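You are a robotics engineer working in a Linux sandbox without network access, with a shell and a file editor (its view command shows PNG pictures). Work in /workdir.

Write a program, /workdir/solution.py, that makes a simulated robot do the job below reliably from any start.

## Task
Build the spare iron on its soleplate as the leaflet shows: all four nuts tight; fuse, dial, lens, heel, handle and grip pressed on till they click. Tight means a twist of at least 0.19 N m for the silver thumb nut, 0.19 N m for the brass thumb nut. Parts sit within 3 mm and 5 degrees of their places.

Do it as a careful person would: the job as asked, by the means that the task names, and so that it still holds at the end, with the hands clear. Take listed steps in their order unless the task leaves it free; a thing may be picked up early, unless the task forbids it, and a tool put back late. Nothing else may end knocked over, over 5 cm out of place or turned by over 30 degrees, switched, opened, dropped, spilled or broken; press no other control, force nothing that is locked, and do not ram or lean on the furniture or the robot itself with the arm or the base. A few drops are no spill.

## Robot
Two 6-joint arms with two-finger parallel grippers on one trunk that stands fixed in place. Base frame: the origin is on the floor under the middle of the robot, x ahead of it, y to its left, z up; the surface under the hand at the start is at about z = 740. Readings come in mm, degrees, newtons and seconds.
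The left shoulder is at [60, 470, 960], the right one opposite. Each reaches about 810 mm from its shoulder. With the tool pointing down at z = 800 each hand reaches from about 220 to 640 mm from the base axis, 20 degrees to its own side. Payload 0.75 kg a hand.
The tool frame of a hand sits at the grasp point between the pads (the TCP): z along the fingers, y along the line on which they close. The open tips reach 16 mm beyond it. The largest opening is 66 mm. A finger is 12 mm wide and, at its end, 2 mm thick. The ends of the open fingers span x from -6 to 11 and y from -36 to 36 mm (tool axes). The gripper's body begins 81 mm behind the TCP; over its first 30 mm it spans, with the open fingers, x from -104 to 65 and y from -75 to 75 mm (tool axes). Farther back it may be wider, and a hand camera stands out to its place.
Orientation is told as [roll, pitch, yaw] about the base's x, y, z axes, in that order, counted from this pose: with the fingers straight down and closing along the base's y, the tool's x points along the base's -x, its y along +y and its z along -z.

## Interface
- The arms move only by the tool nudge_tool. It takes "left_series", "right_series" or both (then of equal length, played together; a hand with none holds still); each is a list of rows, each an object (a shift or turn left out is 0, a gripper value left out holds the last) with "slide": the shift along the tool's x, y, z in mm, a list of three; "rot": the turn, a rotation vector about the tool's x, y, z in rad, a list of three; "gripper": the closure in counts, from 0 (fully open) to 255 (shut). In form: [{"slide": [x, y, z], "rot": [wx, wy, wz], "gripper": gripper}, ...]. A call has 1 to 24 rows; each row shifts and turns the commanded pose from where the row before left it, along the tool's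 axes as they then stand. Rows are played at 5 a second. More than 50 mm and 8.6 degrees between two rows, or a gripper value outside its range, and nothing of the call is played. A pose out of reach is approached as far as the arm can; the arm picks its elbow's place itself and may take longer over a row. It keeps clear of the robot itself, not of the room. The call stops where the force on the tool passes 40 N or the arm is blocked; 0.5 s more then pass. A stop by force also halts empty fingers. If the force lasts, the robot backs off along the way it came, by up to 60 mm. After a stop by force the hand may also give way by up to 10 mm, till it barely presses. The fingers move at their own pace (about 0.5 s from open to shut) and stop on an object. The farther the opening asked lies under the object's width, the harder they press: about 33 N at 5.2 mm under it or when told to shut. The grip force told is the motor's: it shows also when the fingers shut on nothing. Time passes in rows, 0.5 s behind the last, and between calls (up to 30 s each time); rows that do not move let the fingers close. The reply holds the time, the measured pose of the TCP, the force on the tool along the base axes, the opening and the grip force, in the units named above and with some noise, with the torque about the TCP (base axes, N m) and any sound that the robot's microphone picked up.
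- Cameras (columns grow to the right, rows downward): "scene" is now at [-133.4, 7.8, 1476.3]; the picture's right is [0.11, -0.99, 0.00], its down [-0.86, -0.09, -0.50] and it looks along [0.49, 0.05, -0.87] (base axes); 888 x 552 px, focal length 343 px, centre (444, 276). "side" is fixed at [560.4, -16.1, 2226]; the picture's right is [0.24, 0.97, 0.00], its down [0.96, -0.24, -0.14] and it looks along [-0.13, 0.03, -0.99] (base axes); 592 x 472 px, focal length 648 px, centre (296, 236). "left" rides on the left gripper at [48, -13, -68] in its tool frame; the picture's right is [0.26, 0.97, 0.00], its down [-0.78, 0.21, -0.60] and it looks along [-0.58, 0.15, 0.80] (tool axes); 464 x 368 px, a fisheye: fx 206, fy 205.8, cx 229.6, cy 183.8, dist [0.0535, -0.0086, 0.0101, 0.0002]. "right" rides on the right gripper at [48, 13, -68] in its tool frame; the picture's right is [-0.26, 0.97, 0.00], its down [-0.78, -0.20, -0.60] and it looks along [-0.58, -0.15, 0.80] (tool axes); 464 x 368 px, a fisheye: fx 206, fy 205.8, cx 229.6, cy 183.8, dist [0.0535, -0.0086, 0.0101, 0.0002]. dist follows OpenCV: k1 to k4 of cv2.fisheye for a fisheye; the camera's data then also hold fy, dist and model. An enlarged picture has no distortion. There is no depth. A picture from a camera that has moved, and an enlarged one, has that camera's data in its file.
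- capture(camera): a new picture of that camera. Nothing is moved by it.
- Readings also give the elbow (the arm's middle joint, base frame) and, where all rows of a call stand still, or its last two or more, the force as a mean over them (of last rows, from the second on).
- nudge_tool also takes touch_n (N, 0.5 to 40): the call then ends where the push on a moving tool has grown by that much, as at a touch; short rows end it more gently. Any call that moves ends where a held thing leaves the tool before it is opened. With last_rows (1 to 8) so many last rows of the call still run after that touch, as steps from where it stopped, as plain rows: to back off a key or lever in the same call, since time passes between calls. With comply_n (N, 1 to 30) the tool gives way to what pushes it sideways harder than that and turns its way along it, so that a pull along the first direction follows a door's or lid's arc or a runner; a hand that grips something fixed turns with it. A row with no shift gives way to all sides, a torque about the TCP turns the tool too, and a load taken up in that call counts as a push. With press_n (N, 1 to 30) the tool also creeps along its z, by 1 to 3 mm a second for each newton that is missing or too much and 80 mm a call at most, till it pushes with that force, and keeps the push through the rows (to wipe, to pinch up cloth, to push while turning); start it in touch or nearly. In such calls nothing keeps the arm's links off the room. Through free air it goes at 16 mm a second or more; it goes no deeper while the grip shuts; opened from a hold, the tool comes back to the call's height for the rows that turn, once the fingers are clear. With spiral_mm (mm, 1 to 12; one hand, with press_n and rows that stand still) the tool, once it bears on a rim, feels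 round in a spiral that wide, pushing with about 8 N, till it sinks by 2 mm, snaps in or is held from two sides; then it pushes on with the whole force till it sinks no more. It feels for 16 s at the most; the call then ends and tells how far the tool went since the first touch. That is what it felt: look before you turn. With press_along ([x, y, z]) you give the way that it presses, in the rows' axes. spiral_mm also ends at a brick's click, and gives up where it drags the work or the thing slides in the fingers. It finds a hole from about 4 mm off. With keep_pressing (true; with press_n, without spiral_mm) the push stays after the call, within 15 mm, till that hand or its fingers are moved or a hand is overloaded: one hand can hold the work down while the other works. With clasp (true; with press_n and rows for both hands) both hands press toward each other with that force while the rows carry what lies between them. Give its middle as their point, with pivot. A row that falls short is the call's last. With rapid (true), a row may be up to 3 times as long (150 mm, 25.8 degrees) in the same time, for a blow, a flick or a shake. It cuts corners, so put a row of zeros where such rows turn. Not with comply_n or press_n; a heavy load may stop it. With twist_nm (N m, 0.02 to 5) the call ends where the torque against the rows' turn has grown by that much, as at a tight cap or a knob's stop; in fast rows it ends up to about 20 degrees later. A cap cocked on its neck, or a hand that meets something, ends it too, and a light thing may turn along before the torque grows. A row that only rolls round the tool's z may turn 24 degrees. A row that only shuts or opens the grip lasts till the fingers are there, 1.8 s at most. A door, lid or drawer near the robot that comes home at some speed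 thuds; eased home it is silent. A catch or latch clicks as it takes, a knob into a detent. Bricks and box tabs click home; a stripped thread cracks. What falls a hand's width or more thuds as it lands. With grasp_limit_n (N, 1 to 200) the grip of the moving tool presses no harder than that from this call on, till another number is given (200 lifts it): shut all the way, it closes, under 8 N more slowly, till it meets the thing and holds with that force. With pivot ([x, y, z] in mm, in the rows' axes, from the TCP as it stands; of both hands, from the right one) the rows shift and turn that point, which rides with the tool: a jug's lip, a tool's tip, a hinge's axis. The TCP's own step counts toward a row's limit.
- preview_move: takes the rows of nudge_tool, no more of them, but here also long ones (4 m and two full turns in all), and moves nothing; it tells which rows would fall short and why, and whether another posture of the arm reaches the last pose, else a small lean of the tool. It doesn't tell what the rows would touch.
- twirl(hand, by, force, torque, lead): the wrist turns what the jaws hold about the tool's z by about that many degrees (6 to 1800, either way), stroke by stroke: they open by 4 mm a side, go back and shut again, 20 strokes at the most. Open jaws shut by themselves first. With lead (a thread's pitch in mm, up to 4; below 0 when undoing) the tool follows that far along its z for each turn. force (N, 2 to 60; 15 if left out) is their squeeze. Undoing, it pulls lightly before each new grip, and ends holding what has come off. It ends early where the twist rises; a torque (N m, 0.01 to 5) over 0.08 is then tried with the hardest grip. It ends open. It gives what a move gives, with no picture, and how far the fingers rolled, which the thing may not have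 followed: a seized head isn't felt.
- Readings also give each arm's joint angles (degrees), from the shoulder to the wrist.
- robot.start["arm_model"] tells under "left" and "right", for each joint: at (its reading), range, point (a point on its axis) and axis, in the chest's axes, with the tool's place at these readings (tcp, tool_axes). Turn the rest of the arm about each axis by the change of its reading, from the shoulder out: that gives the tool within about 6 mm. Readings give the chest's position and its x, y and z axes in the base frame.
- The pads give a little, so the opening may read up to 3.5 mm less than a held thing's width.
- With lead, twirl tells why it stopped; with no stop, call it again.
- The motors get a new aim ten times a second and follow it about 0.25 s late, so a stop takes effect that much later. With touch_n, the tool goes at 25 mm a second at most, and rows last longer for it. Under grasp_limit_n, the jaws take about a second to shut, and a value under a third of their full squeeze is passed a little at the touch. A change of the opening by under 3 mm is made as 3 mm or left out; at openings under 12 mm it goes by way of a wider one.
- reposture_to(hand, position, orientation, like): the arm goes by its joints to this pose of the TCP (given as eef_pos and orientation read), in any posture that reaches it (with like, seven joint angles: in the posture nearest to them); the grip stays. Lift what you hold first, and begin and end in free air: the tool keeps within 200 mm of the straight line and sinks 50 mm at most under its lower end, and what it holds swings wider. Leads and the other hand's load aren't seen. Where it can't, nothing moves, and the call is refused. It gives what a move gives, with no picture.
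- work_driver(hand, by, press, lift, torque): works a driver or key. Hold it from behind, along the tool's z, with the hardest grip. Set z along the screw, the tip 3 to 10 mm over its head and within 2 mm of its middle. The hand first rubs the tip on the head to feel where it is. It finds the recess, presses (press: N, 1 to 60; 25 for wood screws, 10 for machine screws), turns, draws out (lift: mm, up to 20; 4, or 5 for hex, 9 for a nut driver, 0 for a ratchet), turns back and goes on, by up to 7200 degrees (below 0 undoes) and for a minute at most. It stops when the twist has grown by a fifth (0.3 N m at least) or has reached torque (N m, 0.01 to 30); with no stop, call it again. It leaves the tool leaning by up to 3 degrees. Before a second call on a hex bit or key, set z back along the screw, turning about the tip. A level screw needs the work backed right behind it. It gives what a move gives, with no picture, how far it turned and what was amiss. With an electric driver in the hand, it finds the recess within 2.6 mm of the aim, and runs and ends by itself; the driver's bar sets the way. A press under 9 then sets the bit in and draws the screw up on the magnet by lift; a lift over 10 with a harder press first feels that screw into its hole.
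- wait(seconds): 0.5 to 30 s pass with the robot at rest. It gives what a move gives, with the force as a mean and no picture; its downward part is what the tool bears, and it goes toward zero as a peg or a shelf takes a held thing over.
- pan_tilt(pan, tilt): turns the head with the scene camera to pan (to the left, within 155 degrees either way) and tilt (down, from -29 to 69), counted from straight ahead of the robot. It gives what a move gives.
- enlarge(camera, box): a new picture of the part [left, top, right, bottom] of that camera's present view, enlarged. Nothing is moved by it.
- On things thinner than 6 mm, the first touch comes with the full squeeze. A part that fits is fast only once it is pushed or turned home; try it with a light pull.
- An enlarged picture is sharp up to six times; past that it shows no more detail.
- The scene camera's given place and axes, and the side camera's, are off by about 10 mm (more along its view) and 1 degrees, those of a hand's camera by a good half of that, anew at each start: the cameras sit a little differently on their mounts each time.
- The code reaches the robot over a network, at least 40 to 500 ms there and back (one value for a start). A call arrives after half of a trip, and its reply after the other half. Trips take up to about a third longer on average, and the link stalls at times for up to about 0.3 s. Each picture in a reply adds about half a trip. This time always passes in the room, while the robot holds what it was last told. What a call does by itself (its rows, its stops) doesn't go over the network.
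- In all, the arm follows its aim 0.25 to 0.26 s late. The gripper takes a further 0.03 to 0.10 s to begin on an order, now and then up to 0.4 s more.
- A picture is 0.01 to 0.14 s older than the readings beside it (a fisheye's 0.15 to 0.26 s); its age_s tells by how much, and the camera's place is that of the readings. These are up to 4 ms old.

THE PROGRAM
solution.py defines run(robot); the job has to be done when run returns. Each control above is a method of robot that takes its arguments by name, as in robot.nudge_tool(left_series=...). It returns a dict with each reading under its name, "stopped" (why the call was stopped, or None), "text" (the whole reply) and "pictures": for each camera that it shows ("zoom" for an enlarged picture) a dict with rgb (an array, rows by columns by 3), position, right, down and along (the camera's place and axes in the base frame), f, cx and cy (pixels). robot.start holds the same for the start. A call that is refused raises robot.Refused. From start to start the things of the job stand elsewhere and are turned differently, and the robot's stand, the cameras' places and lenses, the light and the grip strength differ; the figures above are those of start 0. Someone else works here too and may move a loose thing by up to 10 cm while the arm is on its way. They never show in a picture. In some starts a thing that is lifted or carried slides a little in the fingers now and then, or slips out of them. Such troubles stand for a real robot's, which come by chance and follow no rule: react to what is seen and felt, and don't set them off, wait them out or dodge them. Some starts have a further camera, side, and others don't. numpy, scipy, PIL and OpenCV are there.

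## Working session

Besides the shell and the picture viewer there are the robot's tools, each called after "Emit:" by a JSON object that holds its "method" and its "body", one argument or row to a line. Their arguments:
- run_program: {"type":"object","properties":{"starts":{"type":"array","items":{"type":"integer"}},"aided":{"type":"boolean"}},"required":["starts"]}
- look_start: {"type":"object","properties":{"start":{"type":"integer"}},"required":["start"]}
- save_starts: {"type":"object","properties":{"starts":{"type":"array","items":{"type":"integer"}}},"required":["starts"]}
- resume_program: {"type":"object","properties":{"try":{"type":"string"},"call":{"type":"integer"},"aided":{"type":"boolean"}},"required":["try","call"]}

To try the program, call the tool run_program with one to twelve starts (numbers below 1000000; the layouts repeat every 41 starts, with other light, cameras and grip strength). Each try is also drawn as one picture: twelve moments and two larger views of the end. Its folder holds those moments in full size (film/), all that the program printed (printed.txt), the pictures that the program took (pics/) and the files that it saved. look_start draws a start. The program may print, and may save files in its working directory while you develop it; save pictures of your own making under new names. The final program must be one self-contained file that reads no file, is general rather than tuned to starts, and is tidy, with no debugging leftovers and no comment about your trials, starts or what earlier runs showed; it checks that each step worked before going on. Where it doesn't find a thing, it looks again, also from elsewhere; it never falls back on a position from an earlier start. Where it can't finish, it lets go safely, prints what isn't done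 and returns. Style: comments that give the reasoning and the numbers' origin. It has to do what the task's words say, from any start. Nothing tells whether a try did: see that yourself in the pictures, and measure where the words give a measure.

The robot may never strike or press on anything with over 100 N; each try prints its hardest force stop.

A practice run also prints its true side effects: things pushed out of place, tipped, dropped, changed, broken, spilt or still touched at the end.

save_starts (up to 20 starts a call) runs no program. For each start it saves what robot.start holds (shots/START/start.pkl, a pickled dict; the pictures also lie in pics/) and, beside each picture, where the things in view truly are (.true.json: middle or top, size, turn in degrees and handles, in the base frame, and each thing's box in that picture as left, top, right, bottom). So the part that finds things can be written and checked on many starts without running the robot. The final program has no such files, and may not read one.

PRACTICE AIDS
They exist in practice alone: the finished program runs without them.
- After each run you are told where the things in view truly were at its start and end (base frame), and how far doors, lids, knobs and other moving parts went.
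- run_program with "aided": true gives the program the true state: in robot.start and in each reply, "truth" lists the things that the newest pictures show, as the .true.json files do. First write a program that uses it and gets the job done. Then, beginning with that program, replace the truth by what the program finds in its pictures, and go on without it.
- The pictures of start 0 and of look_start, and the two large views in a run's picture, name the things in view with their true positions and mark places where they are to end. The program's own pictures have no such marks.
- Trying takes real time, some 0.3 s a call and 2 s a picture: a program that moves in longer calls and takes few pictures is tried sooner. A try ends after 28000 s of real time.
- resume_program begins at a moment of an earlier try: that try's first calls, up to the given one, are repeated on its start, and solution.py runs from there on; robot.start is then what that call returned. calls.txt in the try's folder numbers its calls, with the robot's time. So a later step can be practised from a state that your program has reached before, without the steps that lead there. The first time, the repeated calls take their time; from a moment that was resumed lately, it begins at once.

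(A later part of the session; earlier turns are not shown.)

```bash
cd /workdir && wc -l src/* && cat src/70_task.py
```

```text
   214 src/10_geom.py
    71 src/20_models.py
    64 src/25_parts.py
   328 src/30_vision.py
   449 src/40_arm.py
   124 src/50_room.py
   270 src/55_grasps.py
   328 src/60_survey.py
   313 src/70_task.py
   351 src/80_job.py
  2512 total


# ---------------------------------------------------------------------------------------------------------------------
# Handling parts
# ---------------------------------------------------------------------------------------------------------------------

class Hands:
    """The two arms at the bench: looking at parts, taking them and setting them down."""

    def __init__(self, robot):
        self.robot = robot
        self.arms = [Arm(robot, side) for side in ("left", "right")]
        self.scene, self.active = Scene(Head(robot)), None
        self.tried = []  # the poses at which the fingers have reached for parts
        self.handled = None  # the part last reached for
        self.held = self.grasp = None  # the part in the fingers
        self.in_hand = self.as_taken = None  # its pose in the tool's axes, now and when the fingers shut

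    # Getting about ------------------------------------------------------------------------------------------------

    def prepare(self, kinds):
        """Finds the bench and a part of each of the kinds, and calibrates the arms."""
        for arm in self.arms:
            arm.start_up()
        self.scene.head.find_bench()
        unseen = self.scene.survey(kinds)
        for arm in self.arms:
            arm.base = self.scene.head.base
            self.calibrate(arm)
        for kind in unseen:
            self.search_by_hand(kind)

    def use(self, arm):
        """One arm works at a time; the other waits out of the way."""
        if self.active not in (None, arm):
            self.go(self.active.parked)
        self.active = arm

    def go(self, goal, opening=None):
        """Takes the working arm, with what it holds, to a pose or to joint angles."""
        arm = self.active
        load = None if self.held is None else apply(self.in_hand, self.held.shape.cloud(5.0))
        travel(arm, goal if goal.ndim == 1 else arm.joints(goal), self.scene.room(self.held), load, opening)

    def view_from(self, point, distance, direction, clear=15):
        """Brings the camera to look at a point from a distance, as nearly along a direction as it can."""
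        arm = self.active
        poses, q = stances(arm, np.asarray(point, float), distance)
        merit = unit(point - (poses @ arm.mount)[:, :3, 3]) @ unit(direction) - 0.02 * abs(q - arm.q).max(1)
        merit -= 0.1 * (joint_room(q) < rad(8))
        room = self.scene.room()
        for k in np.argsort(-merit):
            if room.hand_gap(poses[k], OPEN, 8) > clear:
                self.go(q[k], OPEN)
                return True
        return False

    def outward(self, point, swing=0, dip=45):
        """The direction to a point from the working arm's shoulder, swung aside and dipping by so many degrees."""
        way = point - apply(self.active.base, self.active.shoulder[:3, 3])
        return (rot_z(math.atan2(way[1], way[0]) + rad(swing)) @ rot_y(rad(dip)))[:3, 0]

    def calibrate(self, arm):
        """Finds the camera's mount, then looks at the jig from several sides to learn where the hand truly is."""
        self.use(arm)
        if not arm.find_mount():
            raise Trouble(f"the {arm.side} camera does not show its fingers")
        point, good = np.array([-25.0 * arm.way, 0, 40]), 0
        for distance, swing, dip in ((280, 0, 45), (200, 50, 40), (200, -50, 40), (170, 20, 70), (200, 0, 35), (170, -30, 65)):
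            if good < 4 and self.view_from(point, distance, self.outward(point, swing, dip), 15 if good else 45):
                good += arm.sight(self.scene.bench, [arm.look()], self.scene.screens())
        note("calibrated", arm.side, good, (arm.mount - arm.told_mount)[:3, 3])
        if good < 2:
            raise Trouble(f"the {arm.side} camera does not find the jig")

    # Looking ------------------------------------------------------------------------------------------------------

    def views_of(self, points, margin=10):
        """An enlarged and a wide view from where the hand stands, with the arm's calibration brought up to date."""
        arm = self.active
        arm.relax()
        views = [arm.zoom(points, margin), arm.look()]
        if self.held is not None:
            self.held.T = arm.tool() @ self.in_hand
        # Over the jig only the jig counts: the work may have shifted it, or a board.
        at_jig = np.all(abs(np.mean(points, 0)[:2]) < (140, 90))
        for stray in (1, 8) if at_jig else (1,):
            if arm.sight(STAND if at_jig else self.scene.bench, views, self.scene.screens(), 2 if stray == 1 else 6, stray):
                break
        return views

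    def examine(self, part):
        """Fits a part to what the hand's camera shows. False if it is not where it was thought to be."""
        views = self.views_of(part.points(), 20)
        screens = [self.active.blinds(), *self.scene.screens(part), (SOLE, np.eye(4))]
        found = locate(views, part.shape, part.T, part.doubt, screens, 4, 0.5)
        note("examine", part, found, views)
        if found.support < 0.45 and not part.fitted:  # it may lie in another way than it seemed to from afar
            other = Trial(views[0], self.scene, screens).try_at(part.kind, part.middle(), thorough=True)
            note("trial", part, other, views)
            if other.support > found.support + 0.1:
                found = fit(views, part.shape, other.T, doubt(2, 4), screens)
        if found.support < 0.33:
            return False
        if not part.fitted:
            found = tell_apart(views, part.kind, found, screens, loyalty=1.0)
            part.studied |= found.evidence > 1
        part.T, part.examined = found.T, True
        for other in self.scene.loose():  # the fingers will pass close by its neighbours
            if other is not part and not part.fitted and np.linalg.norm(other.points() - part.middle(), axis=1).min() < 70:
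                found = locate(views[::-1], other.shape, other.T, other.doubt, [screens[0], *self.scene.screens(other)], 2, 0.5)
                note("neighbour", other, found.support, found.count, found.step[:3], np.degrees(found.step[3:]))
                if found.support > 0.45 and found.count > 60:
                    other.T = found.T
        return True

    def examine_from_about(self, part, swings=(0, 60, -60)):
        """Looks at a part from one side after another, till it is seen."""
        return any(self.view_from(part.middle(), 120 + part.shape.radius, self.outward(part.middle(), swing, 50))
                   and self.examine(part) for swing in swings)

    def study(self, part):
        """The fuse's outline is the same whichever long face it lies on, so its holes are looked for on both sides."""
        for double in part.kind.doubles:
            inward = (part.T @ double)[:3, 2]
            if not part.studied and abs(inward[2]) < 0.5 and self.view_from(part.middle(), 140, inward - 0.8 * UP):
                before = part.T
                self.examine(part)
                part.studied |= before[:3, 2] @ part.T[:3, 2] < 0.5
        part.studied = True

    def look_round(self, kind=None, near=None):
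        """Surveys the table anew, with the arms out of the way. False if a part of a kind is wanted, and not found."""
        self.use(None)
        return not self.scene.survey([kind] if kind else []) or self.search_by_hand(kind, near)

    def search_by_hand(self, kind, near=None):
        """Looks for a part with the hands' cameras, all over the table but first near a point."""
        spots = [np.array([x, y, 10.0]) for x in range(-480, 481, 160) for y in (-140, 20, 180)]
        if near is not None:
            spots = [near * (1, 1, 0.5), *sorted(spots, key=lambda spot: np.linalg.norm(spot - near))]
        for spot in spots:
            self.use(self.arms[int(spot[0] > 0)])
            if self.view_from(spot, 240, self.outward(spot, 0, 75), 30):
                view = plan_view(self.views_of(spot + ring(circle(120, n=8), 0), 0)[:1], spot[:2] - 140, spot[:2] + 140)
                if not Search(view, self.scene, [self.active.blinds()]).find([kind]):
                    note("found by hand", kind, self.scene.parts[-1].middle(), self.scene.parts[-1].T[2, :3])
                    return True
        return False

    # Taking and leaving -------------------------------------------------------------------------------------------

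    def pick(self, part, route):
        """Takes a part by the route's grasp. False if a closer look calls for a new plan."""
        self.use(self.arms[route.arm])
        self.handled = part
        if part.name == "fuse" and not part.studied:
            self.study(part)
            return False
        arm, grasp, planned = self.active, route.grasp, part.T
        hover = shift(0, 0, HOVER) @ part.T @ route.skew @ route.hold @ shift(0, 0, -grasp.slide)
        self.go(hover, OPEN if self.scene.room(part).hand_gap(hover, OPEN, 5) > 5 else route.width + PLAY)
        if not self.examine(part):
            if not self.examine_from_about(part):
                raise Missing(f"the {part.name} is not where it was")
            self.go(hover)
        part.doubt = doubt(1.5, 3)
        T, room = part.T @ route.skew @ route.hold, self.scene.room(part)
        rise = needed_rise(room, T, route.width, grasp.slack)[0]
        if np.linalg.norm(part.T[:3, 3] - planned[:3, 3]) > 8 or skew_between(planned, part.T) > 10 or rise > grasp.slack + 1:
            return False
        self.tried.append(T)
        T = shift(0, 0, min(rise, grasp.slack)) @ T
        openings = np.minimum(route.width + np.array([22, 14, PLAY, LEAST_PLAY]), OPEN)
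        opening = next((width for width in openings if room.hand_gap(T, width) > 0), openings[-1])
        before = T @ shift(0, 0, -grasp.slide)
        above = np.clip(part.points()[:, 2].max() - apply(before, TIP)[2], 0, 25) + 8
        arm.line(shift(0, 0, above) @ before, 80, opening=opening)
        arm.settle(shift(0, 0, above - 3) @ before, within=1.2 if opening > route.width + PLAY else 0.7)
        short = arm.lower(before, end=-0.5, stride=4)
        if grasp.slide and short < grasp.slack + 2:
            arm.line(T, 40)
            arm.settle(T)
        note("grasp", part, short, arm.offset(T), opening, np.degrees(arm.q))
        if short > grasp.slack + 2:
            raise Trouble(f"something is in the way of the fingers at the {part.name}")
        arm.grip(0)
        note("width", part, arm.width, grasp.width)
        if not -5 < arm.width - grasp.width < 3:
            arm.grip(opening)
            raise Trouble(f"the fingers did not shut on the {part.name}")
        # The fingers draw the part to the middle between them.
        in_hand = inv(arm.tool()) @ part.T @ route.skew
        self.in_hand = self.as_taken = shift(0, -apply(in_hand @ route.hold, TIP)[1], 0) @ in_hand
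        self.held, self.grasp = part, grasp
        self.lift(30)
        self.check_hold([arm.zoom(self.held_points())])
        return True

    def held_points(self):
        return apply(self.active.tool() @ self.in_hand, self.held.shape.points)

    def holding(self):
        return self.held is not None and self.active.width > self.grasp.width - 5

    def lift(self, least):
        """Lifts the held part straight up, clear of any peg, stud or neighbour."""
        arm, part = self.active, self.held
        height = max(least, 12 - self.scene.room(part).gap(arm.tool() @ self.in_hand, part.shape.cloud(4.0), 6))
        if height > 0 and not arm.hoist(height):
            raise Trouble(f"the {part.name} does not come up")

    def check_hold(self, views, firm=True):
        """Finds how the held part sits between the fingers. It can slide and swing only along their faces."""
        arm, part = self.active, self.held
        tool = arm.tool(views[0].q)
        part.T = tool @ self.in_hand
        if not self.holding():
            raise Missing(f"the {part.name} slipped out of the fingers")
        to_middle, best = lever(part.middle() - apply(tool, TIP)), Fit(part.T)
        for slid in (2, 6):
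            if best.support < 0.42:
                covariance = to_middle @ doubt((slid, 0.6, slid), (2.5, 3 * slid, 2.5), tool) @ to_middle.T
                found = locate(views, part.shape, part.T, covariance, [arm.blinds()], 2 + slid, 0.45)
                best = found if found.support > best.support + 0.04 else best
        note("hold", part, best, views)
        if best.support > 0.28:
            part.T, self.in_hand = best.T, inv(tool) @ best.T
        moved = self.in_hand @ inv(self.as_taken)
        if firm and (np.linalg.norm(apply(moved, TIP) - TIP) > 4.5 or np.linalg.norm(vector_of(moved)) > rad(15)):
            raise Trouble(f"the {part.name} has slid in the fingers")

    def best_twin(self, T, above, drop, ahead=()):
        """The twin of pose T at which the held part is best put down, or None. It may be let go of drop mm too high.
        ahead lists turns (degrees, clockwise) that the hand had best be able to make from there."""
        arm, twins = self.active, self.held.kind.twins
        poses = T @ twins @ inv(self.in_hand)
        rises, costs = needed_rise(self.scene.room(self.held), poses, self.grasp.width, drop)
        costs = costs + strain(arm, poses, above, 0) + 0.15 * abs(arm.joints(poses) - arm.q).max(1)
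        for angle in ahead:
            costs += np.minimum(strain(arm, turn(-rad(angle) * UP, T[:3, 3]) @ poses, 0, 0), 2)
        costs[rises > drop + 2] = np.inf
        return twins[costs.argmin()] if np.isfinite(costs.min()) else None

    def withdraw(self):
        """Lifts the hand straight up till it has room to open fully."""
        arm = self.active
        arm.rise(max(HOVER, 8 - self.scene.room().hand_gap(arm.tool(), OPEN, 4)))

    def release(self):
        """Opens the fingers no wider than there is room for, and lifts the hand clear."""
        arm, part, room = self.active, self.held, self.scene.room(self.held)
        part.T = arm.tool() @ self.in_hand
        openings = np.minimum(self.grasp.width + np.array([18, 12, PLAY, LEAST_PLAY]), OPEN)
        arm.load = 0.0
        arm.grip(next((width for width in openings if room.hand_gap(arm.tool(), width) > -1), openings[-1]))
        self.held = None
        if self.grasp.slide:
            arm.line(arm.tool() @ shift(0, 0, -self.grasp.slide), 60)
        self.withdraw()

    def set_down(self, rest):
        """Sets the held part down at a resting place. False if the hand can't get there."""
        arm, part = self.active, self.held
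        for T in releases(part.kind, rest):
            twin = self.best_twin(T, HOVER, 3)
            if twin is not None:
                break
        else:
            return False
        self.go(shift(0, 0, 20) @ T @ twin @ inv(self.in_hand))
        self.check_hold(self.views_of(self.held_points()), firm=False)
        goal = T @ twin @ inv(self.in_hand)
        rise = needed_rise(self.scene.room(part), goal, self.grasp.width, 3)[0]
        arm.line(shift(0, 0, rise + 9) @ goal, 60)
        arm.lower(goal, end=max(rise - 1, -0.5))
        self.release()
        part.T, part.doubt = rest @ twin, doubt((2, 2, 0.4), (1, 1, 5))
        return True

    def put_aside(self, shun=None):
        """Sets the held part down on the nearest free ground (but well away from a part to shun), turned as little as
        may be, to be taken anew."""
        arm, part = self.active, self.held
        self.lift(0)
        here = arm.tool() @ self.in_hand

        def effort(T):
            tilt = min(angle_between(here[2, :3], up) for up in (T @ part.kind.twins)[:, 2, :3])
            near = shun is not None and np.linalg.norm(T[:3, 3] - shun.middle()) < part.shape.radius + shun.shape.radius + 60
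            return np.linalg.norm(T[:2, 3] - here[:2, 3]) + 300 * tilt + 1000 * near

        if not any(self.set_down(T) for T in sorted(resting_places(part.kind, self.scene.room(part)), key=effort)):
            raise Trouble(f"there is no place to set the {part.name} down")

    def make_way(self, part, goal):
        """For a part that no hand can take: has a closer look, or else moves the neighbour that is in the way."""
        self.handled = part
        if not part.examined:
            self.use(self.arms[int(part.middle()[0] > 0)])
            if not self.examine_from_about(part):
                raise Missing(f"the {part.name} is not where it was")
            return
        others = [other for other in self.scene.loose() if other is not part]
        for other in sorted(others, key=lambda other: np.linalg.norm(other.points() - part.middle(), axis=1).min())[:4]:
            route = (plan(part, self.arms, self.scene.room(part, other), self.tried, goal)
                     and plan(other, self.arms, self.scene.room(other), self.tried))
            if route:
                note("make way", other)
                if self.pick(other, route):
                    self.put_aside(part)
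                return
        raise Missing(f"no hand can get at the {part.name}")
```

```bash
cd /workdir && cat src/80_job.py
```

```text
# ---------------------------------------------------------------------------------------------------------------------
# The job
# ---------------------------------------------------------------------------------------------------------------------

class Step:
    """A step of the leaflet. The part's origin goes to (x, 0, z). It comes in sideways above the height over, and on
    the way down meets its guide (the soleplate, unless a part is named) at the height entry. Then it rests, or is
    screwed down a thread of some pitch, or clicks when pressed at a spot (x, y) of its own."""

    def __init__(self, name, x, z, entry, over=0.0, guide=None, pitch=None, spot=None):
        self.name, self.kind, self.home = name, KINDS[name], shift(x, 0, z)
        self.entry, self.over = entry - z, max(over, entry) - z
        self.guide, self.pitch, self.spot = guide, pitch, spot
        self.drop = 0 if pitch or spot else 4  # a part that only rests may fall the last few mm
        self.part, self.fast, self.done, self.presses = None, not (pitch or spot), False, 0

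    def error(self, T):
        """How far a pose is beside home and above it, and by how many degrees it is turned from it."""
        twins = inv(self.home) @ T @ self.kind.twins
        off = twins[np.trace(twins, axis1=1, axis2=2).argmax()]
        middle = apply(off, self.kind.shape.middle) - self.kind.shape.middle
        turned = angle_between(off[:3, 2], UP) if self.kind.round else np.linalg.norm(vector_of(off))
        return np.hypot(*middle[:2]), middle[2], math.degrees(turned)


def leaflet():
    return [Step("element", 0, SOLE_TOP, STUD_TOP),
            Step("insulator", 0, 29.8, STUD_TOP),
            Step("pressure plate", 0, 33.8, STUD_TOP),
            *(Step("silver nut", x, 41.8, STUD_TOP, pitch=1.25) for x in STUDS),
            Step("terminal block", -82, SOLE_TOP, 35.2, 45),
            Step("thermostat", -10, 41.8, 47.4, 53, "pressure plate"),
            *(Step("spacer", x, 52.8, STUD_TOP) for x in STUDS),
            Step("fuse", -82, 39.8, 45.5, guide="terminal block", spot=(0, 0)),
            Step("skirt", 0, 19.8, SOLE_TOP, STUD_TOP),
            Step("hood", 0, 44.8, 59.2, STUD_TOP),
            *(Step("brass nut", x, 73.8, STUD_TOP, pitch=1.0) for x in STUDS),
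            Step("heel", -85.1, 73.8, 82.8, 115, "hood", spot=(6, 0)),
            Step("lens", 62.3, 73.8, 80.3, guide="hood", spot=(0, 0)),
            Step("dial", -10, 74.8, 82.8, 85, "thermostat", spot=(0, 0)),
            Step("handle", 0, 73.8, 84.8, 87, spot=(-10, 0)),
            Step("grip", 0, 124.0, 129.2, guide="handle", spot=(-23, 0))]


# Where to feel for a hole that was missed: on two rings, within the 1.3 mm that the narrowest chamfer catches.
SEARCH = [r * np.array([math.cos(a), math.sin(a)]) for r, n in ((1.4, 5), (2.8, 9)) for a in np.arange(n) * 2 * math.pi / n]
ROUND = np.array([rot_z(-rad(angle)) for angle in range(0, 360, 5)])  # clockwise, as a nut is done up
NUT_OPENING = 35.0
TWIST = 0.25  # N m: above the 0.19 that is asked for, and below the 0.35 at which a nut turns in the fingers


class Job(Hands):
    def __init__(self, robot):
        super().__init__(robot)
        self.steps = leaflet()

    def build(self):
        self.prepare([step.kind for step in self.steps])
        for step in self.steps:
            self.do(step)

    def do(self, step):
        """Works at a step, by whatever its part's state calls for, till a look shows it done."""
        trouble = None
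        for _ in range(14):
            try:
                if trouble:
                    self.recover(step, trouble)
                elif step.part is None or not step.part.fitted:
                    self.fetch(step)
                    self.put_on(step)
                elif step.pitch:
                    self.screw(step)
                else:
                    self.press(step)
                trouble = None
                if step.part is not None and step.part.fitted and self.check(step):
                    step.done = True
                    self.scene.map_heights()
                    return
            except Trouble as raised:
                note("TROUBLE", step, raised)
                trouble = raised
        raise Trouble(f"the {step.name} could not be fitted" + (f": {trouble}" if trouble else ""))

    def recover(self, step, trouble):
        """Gets the hand free, has a fresh look at the table, and finds the part again if it is lost."""
        part, arm, lost = self.handled, self.active, isinstance(trouble, Missing)
        if self.holding():
            self.release() if part.fitted else self.put_aside()
        elif self.held is not None:
            part.T, self.held, arm.load, lost = step.home if part.fitted else arm.tool() @ self.in_hand, None, 0.0, True
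        if arm is not None and self.scene.room().hand_gap(arm.tool(), OPEN, 4) < 10:
            self.withdraw()
        if lost and part in self.scene.loose():
            self.scene.forget(part)
            self.look_round(part.kind, part.middle())
        else:
            self.look_round()

    def check(self, step):
        """Looks whether the part is at home. What speaks against that is looked at again from another side."""
        part, seen = step.part, False
        placed, part.doubt = part.T, doubt((1.2, 1.2, 5 if step.pitch else 2), 2)
        for swings in ((), (50, 0), (-50, 20)):
            if self.examine_from_about(part, swings) if swings else self.examine(part):
                seen, (beside, above, turned) = True, step.error(part.T)
                note("check", part, beside, above, turned, step.fast)
                if beside < 2.5 and turned < 4 and above < (2 if step.fast else step.entry + 1):
                    return step.fast
                if step.spot and not step.fast and step.presses < 3 and beside < 4 and turned < 12 and above < step.entry + 1:
                    return False
        part.fitted, step.fast, step.presses = False, not (step.pitch or step.spot), 0
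        if not seen:
            part.T = placed
            raise Missing(f"the {part.name} is not on its place")
        return False

    # Putting on ---------------------------------------------------------------------------------------------------

    def fetch(self, step):
        """Takes up a part for the step, in a hold in which it can be put on."""
        for _ in range(10):
            parts = [part for part in self.scene.loose() if part.kind is step.kind]
            if not parts:
                step.part = None
                if not self.look_round(step.kind):
                    raise Trouble(f"the {step.name} is nowhere to be seen")
                continue
            goal = Station(step.kind, step.home, self.arms, step.over + 14).check(self.scene.room(*parts), step.drop)
            routes = [(plan(part, self.arms, self.scene.room(part), self.tried, goal), part) for part in parts]
            route, step.part = min(routes, key=lambda pair: pair[0].cost if pair[0] else np.inf)
            note("route", step, *((route.cost, route.arm, step.kind.grasps.index(route.grasp), route.target is not None and route.target[:3, 3]) if route else ()))
            if route is None:
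                self.make_way(step.part, goal)
            elif self.pick(step.part, route):
                if route.target is None:
                    return
                if not self.set_down(route.target):
                    self.put_aside()
        raise Trouble(f"the {step.name} can't be got into a hold that fits it")

    def find_home(self, step, views):
        """Where the step's part belongs, by what the views show of the thing that guides it."""
        guide = next((other for other in self.steps if other.name == step.guide), None)
        screens = [self.active.blinds(), *self.scene.screens(guide and guide.part)]
        if guide is None:
            found = fit(views, SOLE, np.eye(4), doubt((0.8, 0.8, 0.4), (0.15, 0.15, 0.3)), screens, (6, 4, 3))
            note("guide", step, found, views, SOLE)
            return found.T @ step.home if found.support > 0.3 else step.home
        found = fit(views, guide.kind.shape, guide.part.T, doubt((0.8, 0.8, 0.4), (0.15, 0.15, 0.7)),
                    [*screens, (SOLE, np.eye(4))], (6, 4, 3))
        note("guide", step, found, views, guide.kind.shape)
        # The guide is level, whatever the fit says, and of its twins the one that faces like its home counts.
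        twins = (found.T if found.support > 0.3 else guide.part.T) @ guide.kind.twins
        T = twins[twins[:, 0, 0].argmax()]
        at = apply(T @ inv(guide.home), step.home[:3, 3])
        return shift(*at[:2], step.home[2, 3]) @ rot_z(0 if step.name == "dial" else math.atan2(T[1, 0], T[0, 0]))

    def put_on(self, step):
        """Brings the held part over its place, lowers it onto its guides, starts or presses it, and lets go."""
        arm, part = self.active, self.held
        twin = self.best_twin(step.home, step.over + 14, step.drop, (45, 90, 135) if step.pitch else ())
        if twin is None:
            raise Trouble(f"the {part.name} is not held so that it can be put on")
        self.go(shift(0, 0, step.over + 14) @ step.home @ twin @ inv(self.in_hand))
        if step.over > step.entry + 20:
            self.check_hold(self.views_of(self.held_points()))
            arm.settle(shift(0, 0, step.over + 8) @ step.home @ twin @ inv(self.in_hand), within=1.5)
            arm.line(shift(0, 0, step.entry + 10) @ step.home @ twin @ inv(self.in_hand), 40)
        for _ in range(3):
            views = self.views_of(np.vstack([self.held_points(), self.held_points() - 14 * UP]))
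            self.check_hold(views)
            goal = self.find_home(step, views) @ twin @ inv(self.in_hand)
            point = apply(self.in_hand @ inv(twin), (0, 0, 0))  # the place on the tool that is to meet the guide
            rise = needed_rise(self.scene.room(part), goal, self.grasp.width, step.drop)[0]
            arm.line(shift(0, 0, step.entry + 7) @ goal, 60)
            arm.settle(shift(0, 0, step.entry + 4) @ goal, point)
            part.fitted = True
            arm.clicked
            if self.enter(step, goal, point, rise):
                return self.release()
            part.fitted = False
            arm.line(shift(0, 0, step.entry + 12) @ goal, 60)
        part.studied = False
        raise Trouble(f"the {part.name} does not go on")

    def enter(self, step, goal, point, rise):
        """Lowers the part to the goal, or to so far above it as the fingers must stay. False if it misses its guides."""
        arm = self.active
        if step.name == "brass nut":  # its thread begins at the stud's tip
            height = arm.lower(goal, point, step.entry - 6, 2)
        else:
            entered = max(step.entry - (2.5 if step.spot else 4), rise + 1)
            height = arm.lower(goal, point, entered - 0.8, 2.5, 7, SEARCH)
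            note("entry", step, height, step.entry, arm.offset(goal, point), rise)
            if height > entered + 1:
                return False
            height = arm.lower(goal, point, rise - 0.5, 6 if step.entry > 20 else 3)
        if step.drop and height > rise + 3:
            height = arm.lower(goal, point, rise - 0.5, 3, 7, SEARCH[:5])
        note("seat", step, height, rise, arm.offset(goal, point))
        if step.pitch:
            return self.start_thread(step, shift(0, 0, height) @ goal)
        if step.spot:
            # A push through a hold that is off to one side would tip the part; it is then pressed from above instead.
            held_at = apply(inv(self.in_hand), TIP)
            step.fast = arm.clicked or np.hypot(*(held_at[:2] - step.spot)) < 25 and self.push(goal, point)
        return True

    # Clicking -----------------------------------------------------------------------------------------------------

    def push(self, goal, point):
        """Pushes a point of the tool down toward the goal, harder and harder. True if something clicks."""
        arm = self.active
        # The task gives 6 to 24 N for such fits. The reading holds up to 8 N of friction, and shows about half of each
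        # newton that is asked for.
        for force in range(12, 80, 8):
            height = arm.offset(goal, point)[2]
            stopped = arm.step(shift(0, 0, height - 1) @ goal, force, point)
            note("push", "", force, arm.offset(goal, point), arm.force, stopped, arm.clicked)
            if arm.clicked:
                return True
            if stopped or arm.force[2] > 32 or arm.offset(goal, point)[2] < -5:
                break
        return False

    def press(self, step):
        """Presses a part that sits on its guides home with the shut fingertips."""
        part, room = step.part, self.scene.room()
        step.presses += 1
        spot = apply(part.T, (*step.spot, 0))
        spot[2] = room.top(spot, 1)
        poses = np.array([pointing(spot + 5 * math.sin(rad(lean)) * UP, rad(heading), rad(lean), rad(roll))
                          for lean in (0, 10, 20, 30, 40, 48) for heading in range(0, 360, 15) for roll in (0, 90, 180, 270)])
        costs = np.array([strain(arm, poses, 30) + 0.3 * (arm is not self.active) for arm in self.arms])
        reached = np.isfinite(costs).any(0)
        costs[:, reached] += np.where(room.hand_gap(shift(0, 0, 3) @ poses[reached], 0) > 0, 0, np.inf)
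        if not np.isfinite(costs.min()):
            raise Trouble(f"no hand can press the {part.name}")
        side, best = np.unravel_index(costs.argmin(), costs.shape)
        self.use(self.arms[side])
        arm = self.active
        self.go(shift(0, 0, 30) @ poses[best], 0)
        self.views_of(part.points())
        arm.line(shift(0, 0, 8) @ poses[best], 60)
        arm.settle(shift(0, 0, 5) @ poses[best])
        arm.clicked
        arm.lower(poses[best], end=-step.entry)
        step.fast = arm.clicked or self.push(shift(0, 0, -step.error(part.T)[1]) @ poses[best], TIP)
        arm.rise(HOVER)
        arm.grip(OPEN)

    # Screwing -----------------------------------------------------------------------------------------------------

    @staticmethod
    def arcs(arm, poses, room):
        """For each of the tool's poses round a nut, by how many more it can go on: half a turn at the most."""
        q = arm.joints(poses)
        good = joint_room(q) > rad(3)
        good[good] = room.hand_gap(poses[good], NUT_OPENING - 2) > -0.5
        good &= np.roll(good, -1) & (abs(np.roll(q, -1, 0) - q).max(1) < rad(13))
        return np.array([np.argmin(np.append(np.roll(good, -k)[:36], False)) for k in range(len(poses))])

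    def start_thread(self, step, T):
        """Turns the nut as far as the present hold allows. True if it has caught, and stays when pulled lightly."""
        arm = self.active
        poses = step.home @ ROUND @ inv(step.home) @ T
        count = self.arcs(arm, poses, self.scene.room(step.part))[0]
        if count:
            arm.follow(arm.timed(arm.joints(poses[:count + 1]), 150), push=4)
        arm.relax()
        before = arm.tool()
        if step.name == "brass nut":
            arm.step(shift(0, 0, 5) @ before)
            note("pull", step, count * 5, apply(before @ self.in_hand, step.kind.shape.middle), arm.offset(before), arm.force)
            arm.step(shift(0, 0, -1) @ before)
        return True

    def screw(self, step):
        """Does the nut up stroke by stroke, till the twist stops two strokes in a row with the nut seen to be down."""
        nut, room, choices = step.part, self.scene.room(step.part), []
        for arm, grasp in itertools.product(self.arms, step.kind.grasps):
            if grasp.T[0, 2] > -1e-6:  # leaning the other way is the same as half a turn further round
                counts = self.arcs(arm, step.home @ ROUND @ grasp.T, room)
                merit = counts.max() * (1 if arm is self.active else 0.8) - 8 * angle_between(grasp.T[:3, 2], -UP)
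                longest = np.nonzero(counts == counts.max())[0]
                choices.append((merit - 99 * (counts.max() < 3), arm, grasp, longest[len(longest) // 2], counts.max()))
        _, arm, grasp, first, count = max(choices, key=lambda choice: choice[0])
        note("arc", step, arm.side, count * 5, math.degrees(angle_between(grasp.T[:3, 2], -UP)))
        if count < 3:
            raise Trouble(f"no hand has room to turn the {step.name}")
        poses = step.home @ np.roll(ROUND, -first, 0)[:count + 1] @ grasp.T
        height = max(step.error(nut.T)[1], 0)
        self.use(arm)
        self.go(shift(0, 0, height + 35) @ poses[0], NUT_OPENING)
        self.views_of(nut.points())
        arm.line(shift(0, 0, height + 12) @ poses[0])
        arm.lower(poses[0], end=height, stride=4)
        for _ in range(12):
            turns, stops = self.strokes(poses, height, step.pitch)
            nut.T, nut.doubt = shift(0, 0, max(height - turns * step.pitch, 0)) @ step.home, doubt((0.7, 0.7, 2), 1.5)
            if not self.examine(nut):
                break
            sunk, height = height - step.error(nut.T)[1], max(step.error(nut.T)[1], 0)
            note("screwed", step, turns, stops, height, sunk)
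            if stops == 2 or sunk < 0.3 * turns * step.pitch and height > 1:
                step.fast = stops == 2 and height < 1
                break
        self.withdraw()

    def strokes(self, poses, height, pitch):
        """Turns a nut that is so high above its seat by two turns or so, and ends with the fingers open round it.
        Returns the turns made and the number of strokes in a row that the twist has stopped."""
        arm, turns, stops = self.active, 0.0, 0
        while turns < 2 and stops < 2:
            heights = np.maximum(height - pitch * (turns + np.arange(len(poses)) / len(ROUND)), 0)
            path = arm.joints(np.array([shift(0, 0, z) @ T for z, T in zip(heights, poses)]))
            stopped = arm.follow(arm.timed(path, 150, 11), 0, rapid=True, twist_nm=TWIST)
            reached = abs(path - arm.q).max(1).argmin()
            if stopped:
                note("stop", "", stopped[:75], reached * 5, heights[reached], arm.torque[2] * 100, arm.width)
            if stopped and "torque" not in stopped:
                arm.grip(NUT_OPENING)
                raise Trouble(f"the hand was stopped while turning ({stopped})")
            turns += reached / len(ROUND)
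            stops = (stops + 1 if reached < 12 else 1) if stopped else 0
            back = arm.joints(shift(0, 0, heights[reached]) @ poses[max(reached, 1)::-1])
            arm.follow(arm.timed(back, 150, 13), NUT_OPENING, rapid=True)
        return turns, stops

    # Ending -------------------------------------------------------------------------------------------------------

    def finish(self):
        """Lets go of anything that is still held, and takes the hands clear."""
        if self.holding():
            self.release() if self.held.fitted else self.put_aside()
        self.use(None)


def run(robot):
    job = Job(robot)
    for stage in (job.build, job.finish):
        try:
            stage()
        except (Trouble, robot.Refused) as trouble:
            print("Stopped:", trouble)
    left = [step.name for step in job.steps if not step.done]
    print("Not done: " + ", ".join(left) if left else "The iron is built.")
```

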